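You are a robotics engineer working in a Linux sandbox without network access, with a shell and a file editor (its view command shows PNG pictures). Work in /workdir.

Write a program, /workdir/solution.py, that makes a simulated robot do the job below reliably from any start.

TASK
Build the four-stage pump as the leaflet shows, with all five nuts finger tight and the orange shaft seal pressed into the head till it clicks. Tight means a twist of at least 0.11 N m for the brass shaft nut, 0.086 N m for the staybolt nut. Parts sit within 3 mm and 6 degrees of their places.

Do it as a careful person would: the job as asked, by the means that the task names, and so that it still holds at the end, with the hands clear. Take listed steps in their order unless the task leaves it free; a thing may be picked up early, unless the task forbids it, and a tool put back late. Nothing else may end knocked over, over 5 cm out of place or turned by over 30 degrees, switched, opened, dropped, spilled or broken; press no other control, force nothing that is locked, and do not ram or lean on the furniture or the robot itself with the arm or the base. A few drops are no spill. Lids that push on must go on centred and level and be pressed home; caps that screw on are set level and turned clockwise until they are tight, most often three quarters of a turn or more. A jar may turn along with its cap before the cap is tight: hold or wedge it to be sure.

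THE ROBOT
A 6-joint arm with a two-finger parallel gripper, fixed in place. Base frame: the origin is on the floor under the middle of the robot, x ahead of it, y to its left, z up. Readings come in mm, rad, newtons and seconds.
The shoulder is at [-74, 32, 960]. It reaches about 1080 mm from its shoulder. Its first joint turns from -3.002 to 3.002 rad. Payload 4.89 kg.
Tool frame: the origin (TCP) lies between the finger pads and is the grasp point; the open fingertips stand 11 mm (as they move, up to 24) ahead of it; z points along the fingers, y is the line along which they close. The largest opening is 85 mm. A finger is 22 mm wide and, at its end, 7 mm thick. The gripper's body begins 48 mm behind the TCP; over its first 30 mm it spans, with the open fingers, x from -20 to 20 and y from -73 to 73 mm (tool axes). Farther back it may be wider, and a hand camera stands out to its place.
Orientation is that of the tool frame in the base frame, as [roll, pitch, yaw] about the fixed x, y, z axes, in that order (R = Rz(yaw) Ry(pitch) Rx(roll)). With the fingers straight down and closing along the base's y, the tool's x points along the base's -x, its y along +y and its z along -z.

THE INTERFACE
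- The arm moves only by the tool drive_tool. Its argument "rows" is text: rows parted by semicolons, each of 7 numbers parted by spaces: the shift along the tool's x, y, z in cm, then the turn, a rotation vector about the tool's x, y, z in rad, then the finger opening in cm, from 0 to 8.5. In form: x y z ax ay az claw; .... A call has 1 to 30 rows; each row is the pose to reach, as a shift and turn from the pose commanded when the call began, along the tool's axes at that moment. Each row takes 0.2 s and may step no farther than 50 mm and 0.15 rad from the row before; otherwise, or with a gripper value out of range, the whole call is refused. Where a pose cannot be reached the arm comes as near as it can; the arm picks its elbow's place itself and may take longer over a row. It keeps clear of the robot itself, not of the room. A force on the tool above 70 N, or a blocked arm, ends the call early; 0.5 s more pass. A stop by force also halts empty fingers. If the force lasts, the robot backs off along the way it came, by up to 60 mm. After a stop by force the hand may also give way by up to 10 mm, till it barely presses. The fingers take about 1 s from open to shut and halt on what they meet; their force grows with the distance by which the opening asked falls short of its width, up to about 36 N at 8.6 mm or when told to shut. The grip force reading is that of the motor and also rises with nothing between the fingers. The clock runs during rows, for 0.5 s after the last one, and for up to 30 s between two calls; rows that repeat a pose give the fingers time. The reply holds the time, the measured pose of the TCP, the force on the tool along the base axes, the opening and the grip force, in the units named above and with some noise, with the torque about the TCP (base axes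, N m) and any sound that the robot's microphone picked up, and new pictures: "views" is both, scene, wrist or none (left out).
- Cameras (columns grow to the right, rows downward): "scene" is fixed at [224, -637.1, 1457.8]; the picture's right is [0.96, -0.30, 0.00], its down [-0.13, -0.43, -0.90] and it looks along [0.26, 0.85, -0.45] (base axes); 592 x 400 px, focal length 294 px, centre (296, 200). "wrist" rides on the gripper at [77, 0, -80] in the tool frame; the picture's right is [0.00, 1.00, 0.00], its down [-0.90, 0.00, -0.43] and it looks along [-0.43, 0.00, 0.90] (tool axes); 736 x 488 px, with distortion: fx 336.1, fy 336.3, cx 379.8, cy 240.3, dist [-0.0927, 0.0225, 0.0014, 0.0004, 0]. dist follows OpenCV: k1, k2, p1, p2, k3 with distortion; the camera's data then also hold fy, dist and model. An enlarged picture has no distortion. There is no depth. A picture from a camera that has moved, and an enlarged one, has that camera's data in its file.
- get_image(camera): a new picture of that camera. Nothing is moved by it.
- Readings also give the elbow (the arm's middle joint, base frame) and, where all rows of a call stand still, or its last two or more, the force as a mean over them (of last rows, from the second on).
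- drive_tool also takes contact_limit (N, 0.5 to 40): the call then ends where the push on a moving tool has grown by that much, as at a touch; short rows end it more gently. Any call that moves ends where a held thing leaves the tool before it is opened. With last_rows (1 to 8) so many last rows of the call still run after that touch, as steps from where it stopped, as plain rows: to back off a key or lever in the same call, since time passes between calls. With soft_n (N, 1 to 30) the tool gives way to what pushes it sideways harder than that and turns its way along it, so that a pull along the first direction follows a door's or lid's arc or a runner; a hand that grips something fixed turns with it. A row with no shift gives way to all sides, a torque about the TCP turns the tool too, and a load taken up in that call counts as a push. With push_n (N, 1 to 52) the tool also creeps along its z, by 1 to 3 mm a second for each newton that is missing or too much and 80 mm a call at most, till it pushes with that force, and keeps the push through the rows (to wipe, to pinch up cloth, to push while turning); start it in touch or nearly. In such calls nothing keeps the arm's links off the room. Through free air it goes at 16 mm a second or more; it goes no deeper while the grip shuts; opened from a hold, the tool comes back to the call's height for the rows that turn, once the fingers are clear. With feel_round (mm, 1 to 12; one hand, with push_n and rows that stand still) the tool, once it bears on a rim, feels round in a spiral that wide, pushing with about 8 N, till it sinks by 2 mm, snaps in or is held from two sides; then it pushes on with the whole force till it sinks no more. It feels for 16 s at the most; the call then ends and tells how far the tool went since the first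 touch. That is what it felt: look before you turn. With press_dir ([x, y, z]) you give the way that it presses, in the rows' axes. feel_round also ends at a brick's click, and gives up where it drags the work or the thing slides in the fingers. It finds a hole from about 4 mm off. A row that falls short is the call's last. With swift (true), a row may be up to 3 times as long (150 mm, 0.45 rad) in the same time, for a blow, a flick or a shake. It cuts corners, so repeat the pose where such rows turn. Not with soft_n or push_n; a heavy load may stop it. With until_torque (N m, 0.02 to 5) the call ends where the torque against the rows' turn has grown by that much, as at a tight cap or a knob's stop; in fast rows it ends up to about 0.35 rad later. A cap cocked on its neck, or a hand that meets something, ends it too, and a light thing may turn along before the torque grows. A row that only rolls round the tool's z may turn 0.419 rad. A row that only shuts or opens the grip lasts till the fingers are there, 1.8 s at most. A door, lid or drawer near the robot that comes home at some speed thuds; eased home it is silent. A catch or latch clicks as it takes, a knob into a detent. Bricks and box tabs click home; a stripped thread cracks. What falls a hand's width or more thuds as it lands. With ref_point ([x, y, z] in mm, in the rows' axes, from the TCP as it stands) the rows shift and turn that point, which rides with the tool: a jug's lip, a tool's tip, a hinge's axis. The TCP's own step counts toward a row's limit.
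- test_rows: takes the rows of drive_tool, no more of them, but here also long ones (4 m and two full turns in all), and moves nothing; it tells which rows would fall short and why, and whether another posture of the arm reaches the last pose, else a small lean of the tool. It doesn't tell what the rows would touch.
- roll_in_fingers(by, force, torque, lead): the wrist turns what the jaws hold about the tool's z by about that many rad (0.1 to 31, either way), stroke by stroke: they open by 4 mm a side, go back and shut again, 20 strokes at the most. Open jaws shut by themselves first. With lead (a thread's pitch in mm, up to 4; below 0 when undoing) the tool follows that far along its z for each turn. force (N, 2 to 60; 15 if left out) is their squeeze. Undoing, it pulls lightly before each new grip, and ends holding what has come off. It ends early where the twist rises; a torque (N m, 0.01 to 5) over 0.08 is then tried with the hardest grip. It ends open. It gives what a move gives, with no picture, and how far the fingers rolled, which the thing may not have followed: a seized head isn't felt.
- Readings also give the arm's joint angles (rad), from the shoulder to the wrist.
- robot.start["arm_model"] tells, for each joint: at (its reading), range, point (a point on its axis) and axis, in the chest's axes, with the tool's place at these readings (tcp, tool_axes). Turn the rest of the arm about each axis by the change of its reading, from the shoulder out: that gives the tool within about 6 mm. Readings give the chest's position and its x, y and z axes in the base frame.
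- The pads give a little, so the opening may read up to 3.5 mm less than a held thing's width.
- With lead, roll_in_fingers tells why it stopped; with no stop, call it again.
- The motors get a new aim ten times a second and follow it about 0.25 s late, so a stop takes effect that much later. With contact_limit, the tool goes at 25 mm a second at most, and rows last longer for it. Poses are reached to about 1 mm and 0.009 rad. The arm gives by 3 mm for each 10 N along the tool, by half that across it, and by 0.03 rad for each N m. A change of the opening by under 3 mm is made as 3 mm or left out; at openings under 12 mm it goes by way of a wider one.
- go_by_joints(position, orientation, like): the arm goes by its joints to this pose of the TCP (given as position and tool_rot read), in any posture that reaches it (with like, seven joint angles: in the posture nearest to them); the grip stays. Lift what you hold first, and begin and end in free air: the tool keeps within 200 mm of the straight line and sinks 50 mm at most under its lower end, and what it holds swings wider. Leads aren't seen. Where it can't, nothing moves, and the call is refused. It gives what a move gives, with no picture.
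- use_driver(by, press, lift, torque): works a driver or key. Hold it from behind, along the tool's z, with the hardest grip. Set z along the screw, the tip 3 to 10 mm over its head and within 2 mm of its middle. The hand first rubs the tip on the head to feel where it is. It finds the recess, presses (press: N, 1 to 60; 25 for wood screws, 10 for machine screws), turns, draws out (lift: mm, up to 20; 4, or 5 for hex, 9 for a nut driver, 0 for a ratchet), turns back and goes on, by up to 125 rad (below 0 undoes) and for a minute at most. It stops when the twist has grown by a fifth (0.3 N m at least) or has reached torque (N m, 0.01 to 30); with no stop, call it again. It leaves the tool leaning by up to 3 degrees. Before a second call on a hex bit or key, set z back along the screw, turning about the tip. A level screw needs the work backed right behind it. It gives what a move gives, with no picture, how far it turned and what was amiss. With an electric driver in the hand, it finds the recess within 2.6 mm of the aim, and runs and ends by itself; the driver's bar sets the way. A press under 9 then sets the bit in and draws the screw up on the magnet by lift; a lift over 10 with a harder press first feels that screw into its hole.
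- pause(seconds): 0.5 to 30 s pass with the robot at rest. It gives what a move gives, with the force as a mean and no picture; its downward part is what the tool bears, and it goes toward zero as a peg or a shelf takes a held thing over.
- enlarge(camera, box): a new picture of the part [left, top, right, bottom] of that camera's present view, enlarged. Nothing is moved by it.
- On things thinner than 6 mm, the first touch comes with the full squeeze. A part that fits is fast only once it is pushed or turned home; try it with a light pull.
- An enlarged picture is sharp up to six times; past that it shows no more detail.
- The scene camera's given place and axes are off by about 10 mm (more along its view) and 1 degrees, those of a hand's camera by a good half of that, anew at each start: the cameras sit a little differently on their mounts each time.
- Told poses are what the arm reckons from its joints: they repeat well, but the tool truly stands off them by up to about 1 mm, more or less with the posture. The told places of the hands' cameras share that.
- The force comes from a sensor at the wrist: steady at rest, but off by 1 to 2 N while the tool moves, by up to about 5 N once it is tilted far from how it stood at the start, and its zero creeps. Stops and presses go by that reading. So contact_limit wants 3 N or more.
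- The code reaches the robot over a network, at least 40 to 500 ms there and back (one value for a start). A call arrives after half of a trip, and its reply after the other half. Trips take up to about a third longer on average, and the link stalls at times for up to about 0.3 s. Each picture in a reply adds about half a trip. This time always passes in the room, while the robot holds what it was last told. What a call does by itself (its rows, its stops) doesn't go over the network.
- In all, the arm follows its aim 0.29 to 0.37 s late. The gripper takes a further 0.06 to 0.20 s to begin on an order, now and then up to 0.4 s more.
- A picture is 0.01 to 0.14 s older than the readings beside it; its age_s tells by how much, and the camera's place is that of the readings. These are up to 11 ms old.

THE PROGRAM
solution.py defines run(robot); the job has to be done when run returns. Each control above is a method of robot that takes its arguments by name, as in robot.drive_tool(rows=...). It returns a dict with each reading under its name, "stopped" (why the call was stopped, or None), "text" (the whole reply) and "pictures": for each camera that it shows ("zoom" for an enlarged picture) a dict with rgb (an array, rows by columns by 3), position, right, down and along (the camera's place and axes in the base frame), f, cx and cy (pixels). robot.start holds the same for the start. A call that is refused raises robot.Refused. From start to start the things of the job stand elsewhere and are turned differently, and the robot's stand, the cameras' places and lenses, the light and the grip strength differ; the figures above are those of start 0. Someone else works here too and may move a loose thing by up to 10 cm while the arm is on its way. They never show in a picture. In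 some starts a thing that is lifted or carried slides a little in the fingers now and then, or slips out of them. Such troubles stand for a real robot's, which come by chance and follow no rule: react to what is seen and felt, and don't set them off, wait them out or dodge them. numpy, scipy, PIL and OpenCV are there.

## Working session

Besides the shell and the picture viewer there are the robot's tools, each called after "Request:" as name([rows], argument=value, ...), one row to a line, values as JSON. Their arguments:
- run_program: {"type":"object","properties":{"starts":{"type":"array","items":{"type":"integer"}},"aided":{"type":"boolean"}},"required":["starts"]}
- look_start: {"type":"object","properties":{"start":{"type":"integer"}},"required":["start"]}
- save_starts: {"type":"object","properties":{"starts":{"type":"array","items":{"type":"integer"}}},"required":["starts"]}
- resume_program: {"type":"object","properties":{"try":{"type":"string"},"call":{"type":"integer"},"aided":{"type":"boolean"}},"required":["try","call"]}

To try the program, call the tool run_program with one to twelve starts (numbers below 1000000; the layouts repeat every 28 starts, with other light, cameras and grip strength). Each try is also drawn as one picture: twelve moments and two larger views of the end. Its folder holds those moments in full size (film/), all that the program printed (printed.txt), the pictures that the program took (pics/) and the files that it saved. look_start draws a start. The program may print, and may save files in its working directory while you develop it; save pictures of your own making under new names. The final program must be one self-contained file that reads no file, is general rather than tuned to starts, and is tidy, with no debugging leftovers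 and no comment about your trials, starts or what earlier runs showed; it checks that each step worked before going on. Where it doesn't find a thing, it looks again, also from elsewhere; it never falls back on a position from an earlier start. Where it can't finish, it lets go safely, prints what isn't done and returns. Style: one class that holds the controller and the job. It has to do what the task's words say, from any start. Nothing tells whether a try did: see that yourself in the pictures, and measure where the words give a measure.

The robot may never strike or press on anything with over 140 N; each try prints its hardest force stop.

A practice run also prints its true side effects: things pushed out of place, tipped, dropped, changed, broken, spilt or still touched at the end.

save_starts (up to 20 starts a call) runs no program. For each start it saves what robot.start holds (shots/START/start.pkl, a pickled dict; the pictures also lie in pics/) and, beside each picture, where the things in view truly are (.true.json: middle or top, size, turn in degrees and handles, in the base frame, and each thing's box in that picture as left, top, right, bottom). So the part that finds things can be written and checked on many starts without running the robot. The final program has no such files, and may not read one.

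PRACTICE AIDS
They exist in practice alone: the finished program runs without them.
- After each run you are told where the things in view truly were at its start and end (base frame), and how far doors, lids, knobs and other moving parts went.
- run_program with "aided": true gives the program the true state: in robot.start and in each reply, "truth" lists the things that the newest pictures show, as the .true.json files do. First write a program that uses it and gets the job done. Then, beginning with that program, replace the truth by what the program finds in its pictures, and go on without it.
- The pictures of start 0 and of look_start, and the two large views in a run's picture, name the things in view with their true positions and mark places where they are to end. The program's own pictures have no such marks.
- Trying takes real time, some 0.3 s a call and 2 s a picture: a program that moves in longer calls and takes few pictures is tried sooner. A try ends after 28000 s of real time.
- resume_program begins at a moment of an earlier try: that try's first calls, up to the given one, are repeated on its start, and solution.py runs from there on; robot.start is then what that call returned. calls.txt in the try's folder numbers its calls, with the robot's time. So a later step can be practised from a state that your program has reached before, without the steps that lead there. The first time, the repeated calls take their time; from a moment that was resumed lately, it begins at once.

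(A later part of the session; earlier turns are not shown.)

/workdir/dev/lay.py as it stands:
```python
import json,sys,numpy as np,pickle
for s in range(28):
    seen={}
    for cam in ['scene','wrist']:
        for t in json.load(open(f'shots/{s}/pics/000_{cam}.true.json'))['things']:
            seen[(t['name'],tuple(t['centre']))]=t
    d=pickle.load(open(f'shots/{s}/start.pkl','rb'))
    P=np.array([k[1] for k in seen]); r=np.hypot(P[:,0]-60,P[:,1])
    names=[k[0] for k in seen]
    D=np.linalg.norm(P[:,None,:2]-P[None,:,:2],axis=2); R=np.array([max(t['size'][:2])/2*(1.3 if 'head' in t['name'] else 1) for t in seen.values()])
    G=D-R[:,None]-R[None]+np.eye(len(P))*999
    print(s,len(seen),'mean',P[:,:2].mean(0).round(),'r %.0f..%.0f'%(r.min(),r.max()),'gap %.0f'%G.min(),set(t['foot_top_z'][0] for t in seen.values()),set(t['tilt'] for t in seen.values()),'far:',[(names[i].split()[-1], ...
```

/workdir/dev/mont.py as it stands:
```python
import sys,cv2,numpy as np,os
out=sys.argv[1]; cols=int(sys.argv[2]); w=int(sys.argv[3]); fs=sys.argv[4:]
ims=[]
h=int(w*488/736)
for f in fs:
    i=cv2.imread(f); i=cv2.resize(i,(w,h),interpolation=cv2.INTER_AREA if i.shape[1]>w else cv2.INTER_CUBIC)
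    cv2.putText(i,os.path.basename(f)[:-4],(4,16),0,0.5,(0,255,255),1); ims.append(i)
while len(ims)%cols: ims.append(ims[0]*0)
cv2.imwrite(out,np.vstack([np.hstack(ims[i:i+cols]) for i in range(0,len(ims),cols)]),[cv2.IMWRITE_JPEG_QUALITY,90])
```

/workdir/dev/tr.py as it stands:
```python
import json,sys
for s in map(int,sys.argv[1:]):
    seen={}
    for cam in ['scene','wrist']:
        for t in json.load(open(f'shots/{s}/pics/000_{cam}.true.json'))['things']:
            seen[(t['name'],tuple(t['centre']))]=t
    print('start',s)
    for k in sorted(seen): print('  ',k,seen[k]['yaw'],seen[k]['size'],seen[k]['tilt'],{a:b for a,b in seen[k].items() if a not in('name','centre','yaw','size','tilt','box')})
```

View /workdir/out/sheet_wrist_0.jpg

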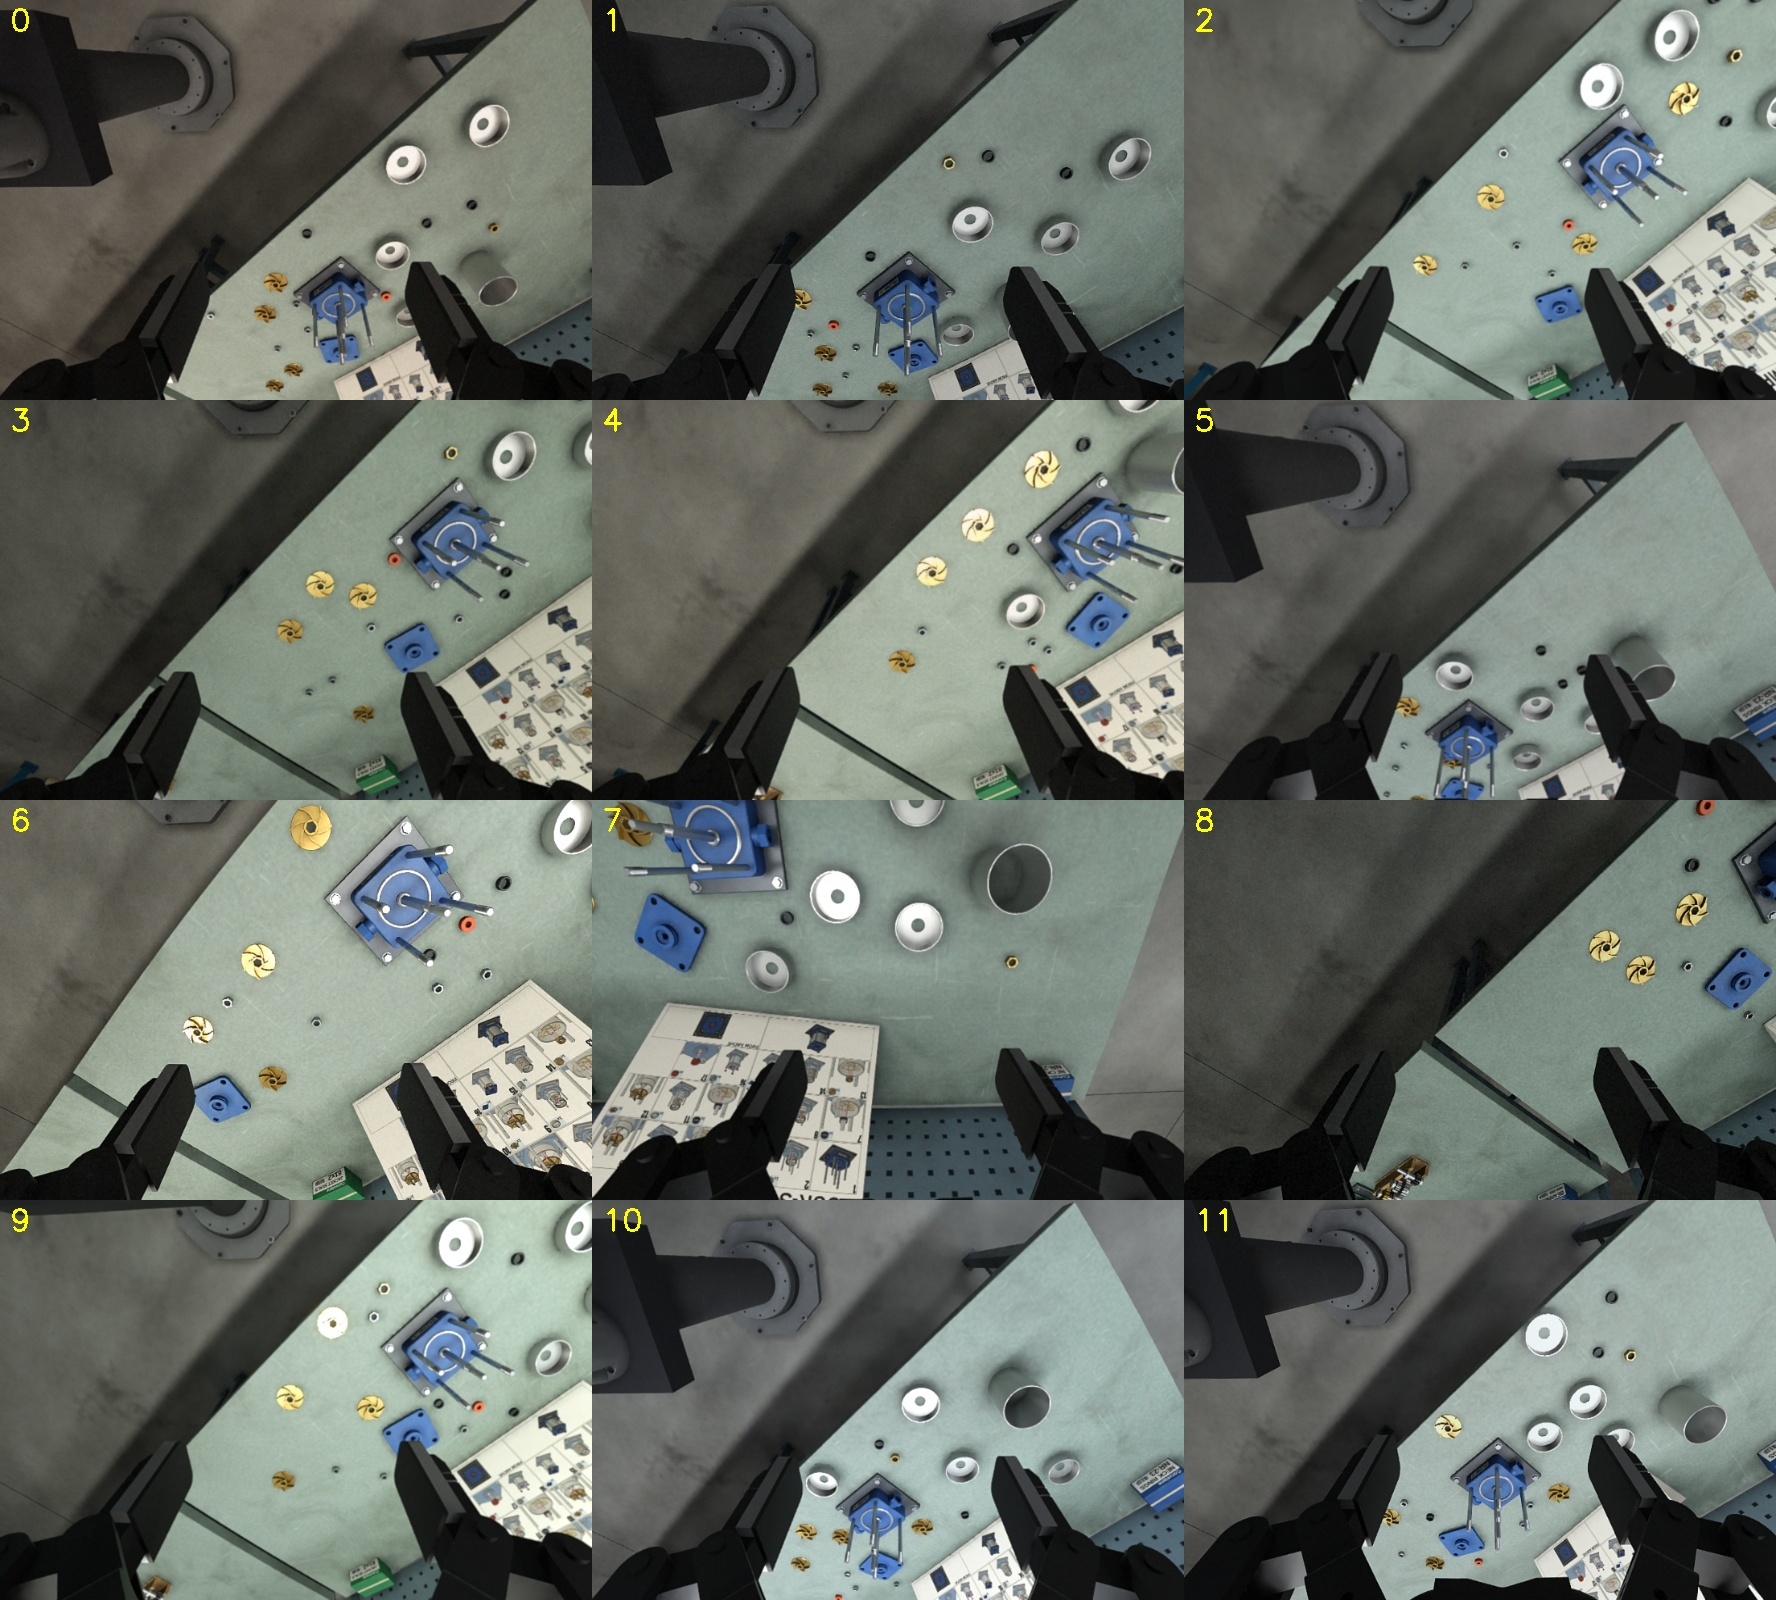

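View /workdir/out/sheet_scene_0.jpg

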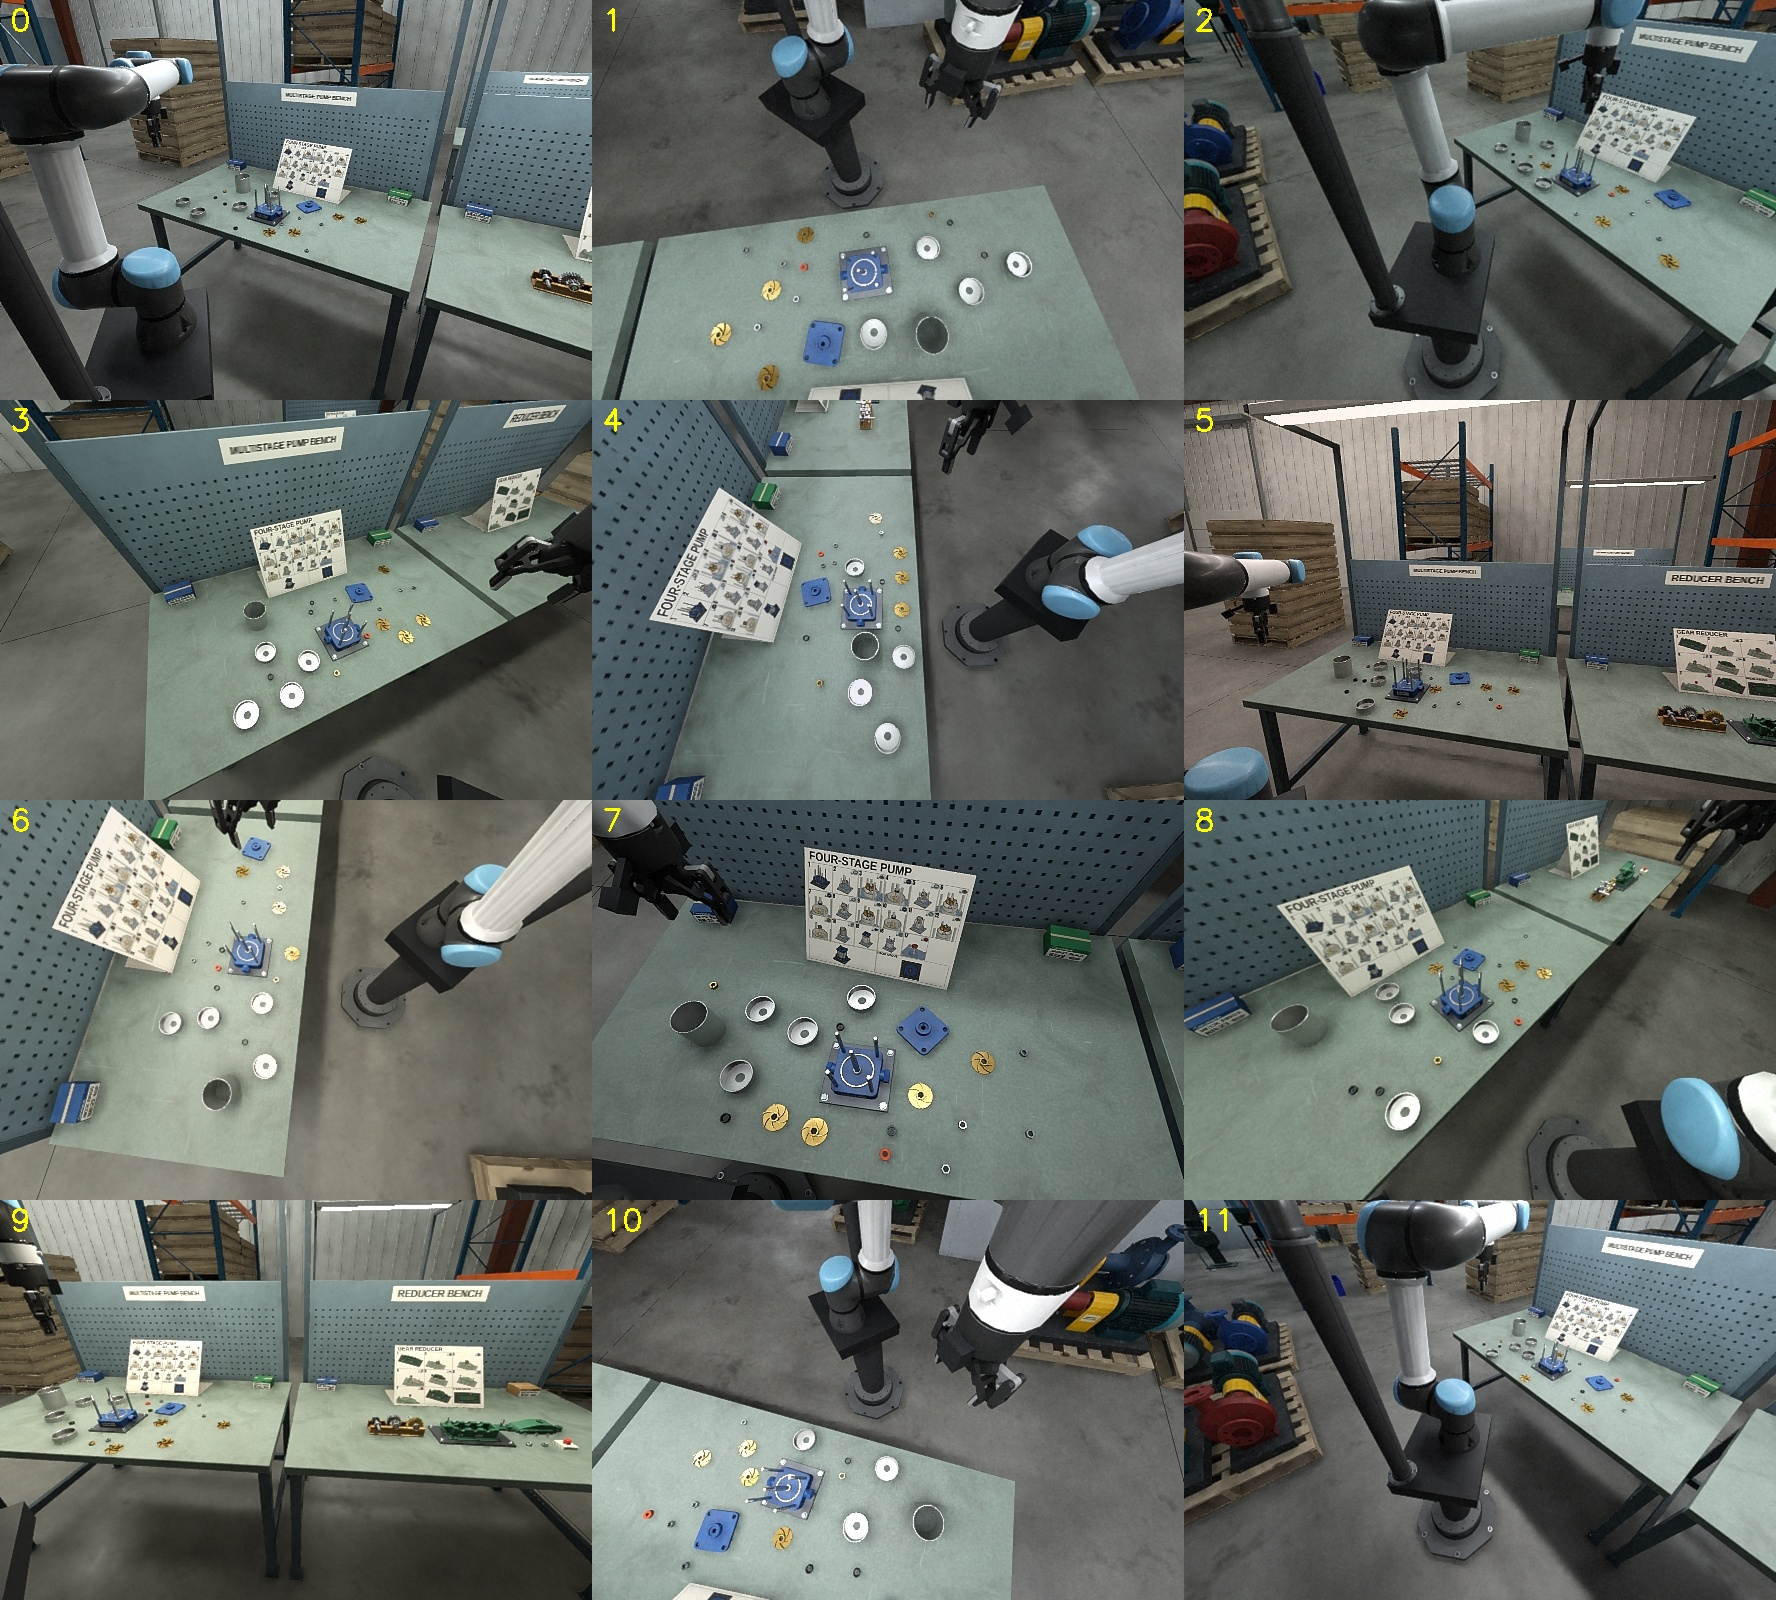

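```bash
cd /workdir && python3 dev/lay.py; python3 dev/tr.py 7; cat shots/7/pics/000_wrist.true.json | head -50; ls runs/015_start7 runs/015_start7/pics | head -40; tail -5 runs/015_start7/calls.txt
```

```text
0 16 mean [438. 687.] r 588..1007 gap 38 {740.0} {0} far: [('jacket', 1006), ('nut', 984), ('chamber', 936), ('impeller', 926), ('sleeve', 907)] [60.0, 0.0, 0.0] [51.5, 536.1, 1168.1]
1 16 mean [434. 605.] r 524..958 gap 41 {740.0} {0} far: [('chamber', 957), ('impeller', 922), ('jacket', 906)] [60.0, 0.0, 0.0] [69.1, 556.1, 1118.3]
2 16 mean [421. 593.] r 560..948 gap 29 {740.0} {0} far: [('jacket', 948), ('head', 930), ('chamber', 906)] [60.0, 0.0, 0.0] [387.9, 295.8, 1179.2]
3 16 mean [490. 491.] r 523..947 gap 30 {740.0} {0} far: [('impeller', 947)] [60.0, 0.0, 0.0] [429.8, 200.8, 1180.7]
4 16 mean [491. 492.] r 522..891 gap 35 {740.0} {0} far: [] [60.0, 0.0, 0.0] [441.2, 202.9, 1146.2]
5 16 mean [610. 536.] r 569..970 gap 29 {740.0} {0} far: [('impeller', 969), ('chamber', 937), ('impeller', 908), ('head', 906)] [60.0, 0.0, 0.0] [84.4, 558.2, 1103.7]
6 16 mean [450. 593.] r 529..1000 gap 34 {740.0} {0} far: [('chamber', 1000), ('jacket', 911), ('nut', 906)] [60.0, 0.0, 0.0] [475.8, 431.7, 1102.7]
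7 16 mean [ 439. -334.] r 250..921 gap 25 {740.0} {0} far: [('nut', 921)] [60.0, 0.0, 0.0] [541.6, -145.7, 1110.5]
8 16 mean [443. 572.] r 494..1023 gap 36 {740.0} {0} far: [('jacket', 1023), ('chamber', 908)] [60.0, 0.0, 0.0] [560.2, 19.5, 1147.5]
9 16 mean [407. 574.] r 448..945 gap 14 {740.0} {0} far: [('jacket', 944), ('sleeve', 902)] [60.0, 0.0, 0.0] [333.2, 279.5, 1181.4]
10 16 mean [519. 564.] r 519..1003 gap 29 {740.0} {0} far: [('chamber', 1003), ('nut', 963), ('seal', 941)] [60.0, 0.0, 0.0] [43.4, 558.3, 1160.4]
11 16 mean [388. 642.] r 528..986 gap 28 {740.0} {0} far: [('jacket', 986)] [60.0, 0.0, 0.0] [58.0, 557.5, 1155.2]
12 16 mean [797. -34.] r 532..997 gap 29 {740.0} {0} far: [('seal', 997), ('head', 920), ('impeller', 910), ('sleeve', 902), ('jacket', 901)] [60.0, 0.0, 0.0] [438.4, -225.4, 1150.3]
13 16 mean [439. 514.] r 483..945 gap 33 {740.0} {0} far: [('jacket', 945), ('chamber', 900)] [60.0, 0.0, 0.0] [191.1, 544.8, 1160.0]
14 16 mean [375. 627.] r 525..983 gap 47 {740.0} {0} far: [('jacket', 982)] [60.0, 0.0, 0.0] [95.6, 466.3, 1091.6]
15 16 mean [444. 610.] r 575..970 gap 31 {740.0} {0} far: [('impeller', 969), ('chamber', 962), ('jacket', 953)] [60.0, 0.0, 0.0] [395.4, 177.6, 1098.1]
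16 16 mean [525. 558.] r 474..978 gap 21 {740.0} {0} far: [('chamber', 978)] [60.0, 0.0, 0.0] [506.6, 52.6, 1144.8]
17 16 mean [480. 539.] r 517..977 gap 36 {740.0} {0} far: [('jacket', 976)] [60.0, 0.0, 0.0] [526.1, 194.7, 1091.3]
18 16 mean [528. 494.] r 523..1022 gap 30 {740.0} {0} far: [('jacket', 1021)] [60.0, 0.0, 0.0] [513.4, 160.5, 1196.8]
19 16 mean [ 614. -458.] r 583..967 gap 43 {740.0} {0} far: [('chamber', 967), ('jacket', 941), ('chamber', 914)] [60.0, 0.0, 0.0] [561.5, -140.2, 1181.9]
20 15 mean [630. 470.] r 595..948 gap 29 {740.0} {0} far: [('seal', 948), ('nut', 922), ('jacket', 918), ('chamber', 912), ('nut', 909)] [60.0, 0.0, 0.0] [550.0, -109.1, 1115.2]
21 16 mean [ 541. -106.] r 292..845 gap 27 {740.0} {0} far: [] [60.0, 0.0, 0.0] [476.4, -359.6, 1173.4]
22 16 mean [430. 568.] r 510..951 gap 10 {740.0} {0} far: [('jacket', 950)] [60.0, 0.0, 0.0] [62.8, 539.6, 1113.0]
23 16 mean [576. -80.] r 306..807 gap 30 {740.0} {0} far: [] [60.0, 0.0, 0.0] [441.4, -419.8, 1135.3]
24 16 mean [ 458. -366.] r 380..827 gap 27 {740.0} {0} far: [] [60.0, 0.0, 0.0] [151.0, -522.4, 1135.9]
25 16 mean [524. 531.] r 519..949 gap 33 {740.0} {0} far: [('sleeve', 948), ('impeller', 914)] [60.0, 0.0, 0.0] [133.4, 470.2, 1129.8]
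26 16 mean [491. 569.] r 518..1000 gap 31 {740.0} {0} far: [('jacket', 999), ('chamber', 950), ('nut', 938)] [60.0, 0.0, 0.0] [543.0, 137.6, 1142.8]
27 16 mean [434. 575.] r 498..940 gap 21 {740.0} {0} far: [('chamber', 939), ('seal', 914)] [60.0, 0.0, 0.0] [432.2, 194.5, 1197.7]
start 7
   ('brass shaft nut', (610.0, 54.0, 745.0)) -88.0 [22.0, 19.0, 11.0] 0 {'foot_top_z': [740.0, 751.0]}
   ('orange shaft seal', (256.0, -486.0, 745.0)) -177.0 [24.0, 24.0, 10.0] 0 {'foot_top_z': [740.0, 750.0]}
   ('outer jacket', (475.0, 10.0, 786.0)) 173.0 [86.0, 86.0, 91.0] 0 {'foot_top_z': [740.0, 831.0]}
   ('pump head', (553.0, -543.0, 752.0)) 52.0 [104.0, 104.0, 25.0] 0 {'foot_top_z': [740.0, 765.0]}
   ('spacer sleeve', (279.0, -120.0, 745.0)) 2.0 [21.0, 21.0, 10.0] 0 {'foot_top_z': [740.0, 750.0]}
   ('spacer sleeve', (303.0, -494.0, 745.0)) 157.0 [21.0, 21.0, 10.0] 0 {'foot_top_z': [740.0, 750.0]}
   ('spacer sleeve', (533.0, -328.0, 745.0)) -99.0 [21.0, 21.0, 10.0] 0 {'foot_top_z': [740.0, 750.0]}
   ('stage chamber', (370.0, -118.0, 753.0)) -72.0 [76.0, 76.0, 25.0] 0 {'foot_top_z': [740.0, 765.0]}
   ('stage chamber', (502.0, -241.0, 753.0)) 13.0 [76.0, 76.0, 25.0] 0 {'foot_top_z': [740.0, 765.0]}
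   ('stage chamber', (548.0, -112.0, 753.0)) -109.0 [76.0, 76.0, 25.0] 0 {'foot_top_z': [740.0, 765.0]}
   ('stage chamber', (618.0, -370.0, 753.0)) 173.0 [76.0, 76.0, 25.0] 0 {'foot_top_z': [740.0, 765.0]}
   ('stage impeller', (279.0, -326.0, 746.0)) 159.0 [58.0, 58.0, 12.0] 0 {'foot_top_z': [740.0, 752.0]}
   ('stage impeller', (296.0, -231.0, 746.0)) 151.0 [58.0, 58.0, 12.0] 0 {'foot_top_z': [740.0, 752.0]}
   ('stage impeller', (387.0, -551.0, 746.0)) -43.0 [58.0, 58.0, 12.0] 0 {'foot_top_z': [740.0, 752.0]}
   ('stage impeller', (487.0, -696.0, 746.0)) -16.0 [58.0, 58.0, 12.0] 0 {'foot_top_z': [740.0, 752.0]}
   ('staybolt nut', (524.0, -796.0, 745.0)) 35.0 [20.0, 17.0, 10.0] 0 {'foot_top_z': [740.0, 750.0]}
{"time_s": 0.0, "things": [{"name": "stage chamber", "centre": [618.0, -370.0, 753.0], "size": [76.0, 76.0, 25.0], "yaw": 173.0, "tilt": 0, "foot_top_z": [740.0, 765.0], "box": [190, 179, 250, 235]}, {"name": "stage impeller", "centre": [279.0, -326.0, 746.0], "size": [58.0, 58.0, 12.0], "yaw": 159.0, "tilt": 0, "foot_top_z": [740.0, 752.0]}, {"name": "spacer sleeve", "centre": [303.0, -494.0, 745.0], "size": [21.0, 21.0, 10.0], "yaw": 157.0, "tilt": 0, "foot_top_z": [740.0, 750.0]}, {"name": "stage chamber", "centre": [548.0, -112.0, 753.0], "size": [76.0, 76.0, 25.0], "yaw": -109.0, "tilt": 0, "foot_top_z": [740.0, 765.0], "box": [377, 123, 437, 185]}, {"name": "stage impeller", "centre": [387.0, -551.0, 746.0], "size": [58.0, 58.0, 12.0], "yaw": -43.0, "tilt": 0, "foot_top_z": [740.0, 752.0], "box": [18, 1, 77, 59]}, {"name": "spacer sleeve", "centre": [279.0, -120.0, 745.0], "size": [21.0, 21.0, 10.0], "yaw": 2.0, "tilt": 0, "foot_top_z": [740.0, 750.0]}, {"name": "stage chamber", "centre": [502.0, -241.0, 753.0], "size": [76.0, 76.0, 25.0], "yaw": 13.0, "tilt":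 0, "foot_top_z": [740.0, 765.0], "box": [270, 85, 336, 151]}, {"name": "stage impeller", "centre": [296.0, -231.0, 746.0], "size": [58.0, 58.0, 12.0], "yaw": 151.0, "tilt": 0, "foot_top_z": [740.0, 752.0]}, {"name": "spacer sleeve", "centre": [533.0, -328.0, 745.0], "size": [21.0, 21.0, 10.0], "yaw": -99.0, "tilt": 0, "foot_top_z": [740.0, 750.0], "box": [233, 135, 251, 153]}, {"name": "stage chamber", "centre": [370.0, -118.0, 753.0], "size": [76.0, 76.0, 25.0], "yaw": -72.0, "tilt": 0, "foot_top_z": [740.0, 765.0], "box": [369, -24, 440, 36]}, {"name": "stage impeller", "centre": [487.0, -696.0, 746.0], "size": [58.0, 58.0, 12.0], "yaw": -16.0, "tilt": 0, "foot_top_z": [740.0, 752.0], "box": [-4, 113, 4, 140]}, {"name": "outer jacket", "centre": [475.0, 10.0, 786.0], "size": [86.0, 86.0, 91.0], "yaw": 173.0, "tilt": 0, "foot_top_z": [740.0, 831.0], "box": [468, 50, 575, 142]}, {"name": "pump head", "centre": [553.0, -543.0, 752.0], "size": [104.0, 104.0, 25.0], "yaw": 52.0, "tilt": 0, "foot_top_z": [740.0, 765.0], "box": [52, 110, 144, 212]}, {"name": "brass shaft nut", "centre": [610.0, 54.0, 745.0], "size": [22.0, 19.0, 11.0], "yaw": -88.0, "tilt": 0, "foot_top_z": [740.0, 751.0], "box": [512, 190, 530, 205]}, {"name": "orange shaft seal", "centre": [256.0, -486.0, 745.0], "size": [24.0, 24.0, 10.0], "yaw": -177.0, "tilt": 0, "foot_top_z": [740.0, 750.0]}, {"name": "staybolt nut", "centre": [524.0, -796.0, 745.0], "size": [20.0, 17.0, 10.0], "yaw": 35.0, "tilt": 0, "foot_top_z": [740.0, 750.0]}]}runs/015_start7:
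calls.txt
film
film.png
pics
printed.txt
solution.py

runs/015_start7/pics:
243_zoom.json
243_zoom.png
248_wrist.json
248_wrist.png
250_wrist.json
250_wrist.png
251_wrist.json
251_wrist.png
253_wrist.json
253_wrist.png
258_zoom.json
258_zoom.png
266_wrist.json
266_wrist.png
267_zoom.json
267_zoom.png
269_wrist.json
269_wrist.png
273_zoom.json
273_zoom.png
282_zoom.json
282_zoom.png
284_wrist.json
284_wrist.png
292_zoom.json
292_zoom.png
302_zoom.json
302_zoom.png
304_wrist.json
304_wrist.png
306_zoom.json
249 796.8 s drive_tool
250 797.2 s enlarge
251 799.6 s drive_tool
252 801.2 s drive_tool
253 801.6 s enlarge
```

```bash
cd /workdir && ls runs/007_start7/pics/*.png runs/006_start7/pics/*.png | xargs -n1 basename | tr '\n' ' '; python3 dev/mont.py out/a.jpg 3 640 $(ls runs/007_start7/pics/*zoom.png | head -9); python3 dev/mont.py out/b.jpg 3 640 runs/006_start7/pics/{013,018,023,028,033,038,043,048}_zoom.png
```

```text
000_scene.png 000_wrist.png 001_scene.png 001_wrist.png 002_zoom.png 003_zoom.png 004_scene.png 004_wrist.png 005_zoom.png 006_zoom.png 007_scene.png 007_wrist.png 008_zoom.png 011_wrist.png 013_zoom.png 016_wrist.png 018_zoom.png 021_wrist.png 023_zoom.png 027_wrist.png 028_zoom.png 032_wrist.png 033_zoom.png 037_wrist.png 038_zoom.png 042_wrist.png 043_zoom.png 047_wrist.png 048_zoom.png 000_scene.png 000_wrist.png 002_zoom.png 005_zoom.png 007_zoom.png 010_zoom.png 012_zoom.png 016_zoom.png 019_zoom.png 023_zoom.png 024_zoom.png 025_zoom.png 081_wrist.png 
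```

View /workdir/out/a.jpg

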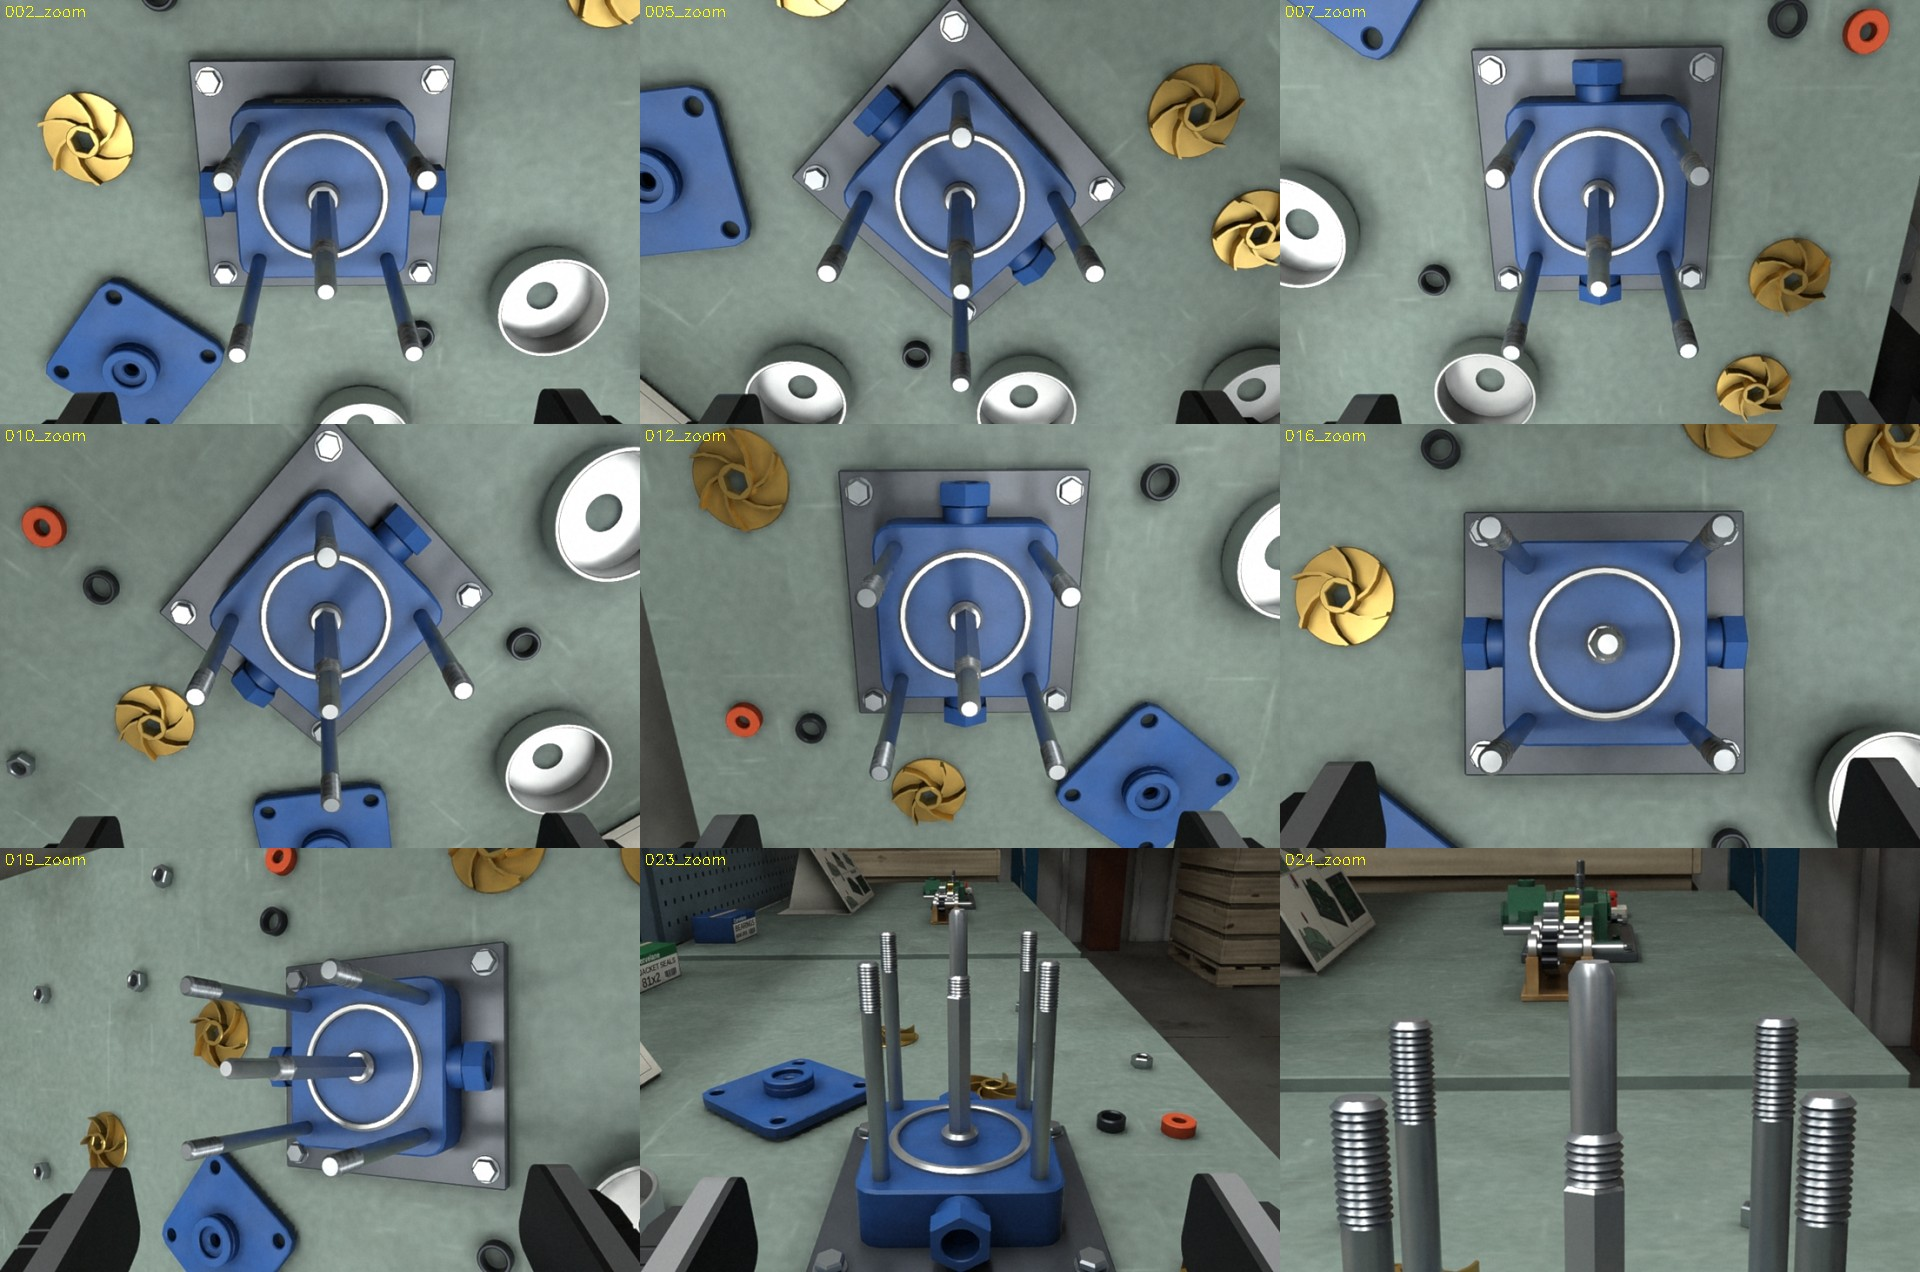

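View /workdir/out/b.jpg

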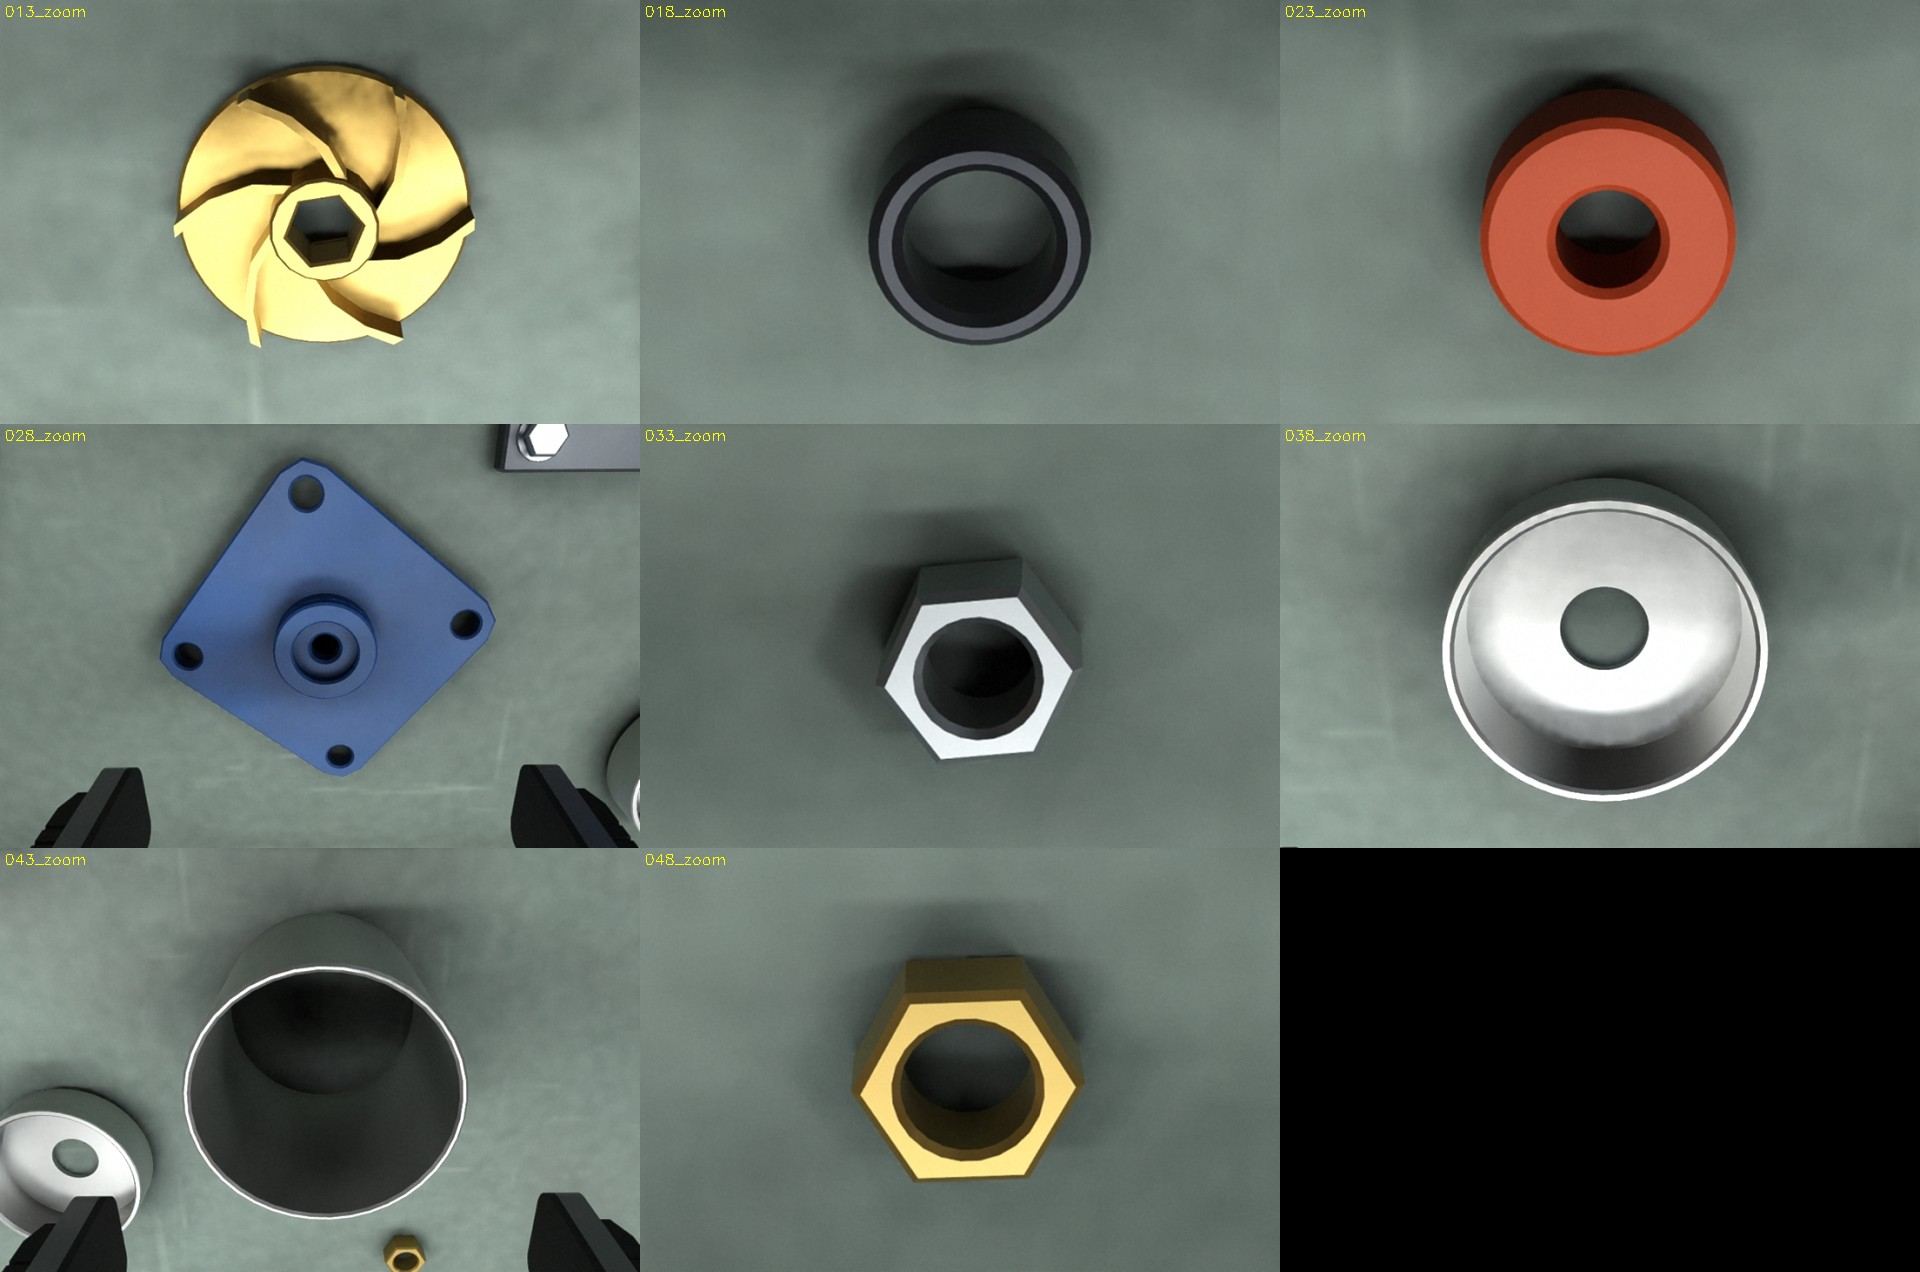

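```bash
cd /workdir && for r in 008 009 011 014 015; do echo $r: $(ls runs/${r}_start7/pics/*.png | xargs -n1 basename); done; python3 dev/mont.py out/a.jpg 4 490 $(ls runs/008_start7/pics/*.png runs/009_start7/pics/*.png | grep -v 000_ | head -24); python3 dev/mont.py out/b.jpg 4 490 $(ls runs/015_start7/pics/*.png | grep -v 000_ | head -20)
```

```text
008: 000_scene.png 000_wrist.png 015_wrist.png 018_wrist.png 020_wrist.png 022_zoom.png 033_wrist.png 035_wrist.png 037_wrist.png 039_zoom.png 050_wrist.png 052_wrist.png 054_wrist.png 056_zoom.png
009: 075_zoom.png 092_zoom.png 109_zoom.png 126_zoom.png 142_zoom.png 158_zoom.png 174_zoom.png 190_zoom.png
011: 097_wrist.png 099_wrist.png 105_wrist.png 190_zoom.png 200_zoom.png 202_wrist.png 205_wrist.png 208_wrist.png 210_wrist.png
014: 199_wrist.png 213_wrist.png 218_zoom.png 228_zoom.png 230_wrist.png 233_wrist.png 236_wrist.png 238_wrist.png
015: 243_zoom.png 248_wrist.png 250_wrist.png 251_wrist.png 253_wrist.png 258_zoom.png 266_wrist.png 267_zoom.png 269_wrist.png 273_zoom.png 282_zoom.png 284_wrist.png 292_zoom.png 302_zoom.png 304_wrist.png 306_zoom.png 309_zoom.png
```

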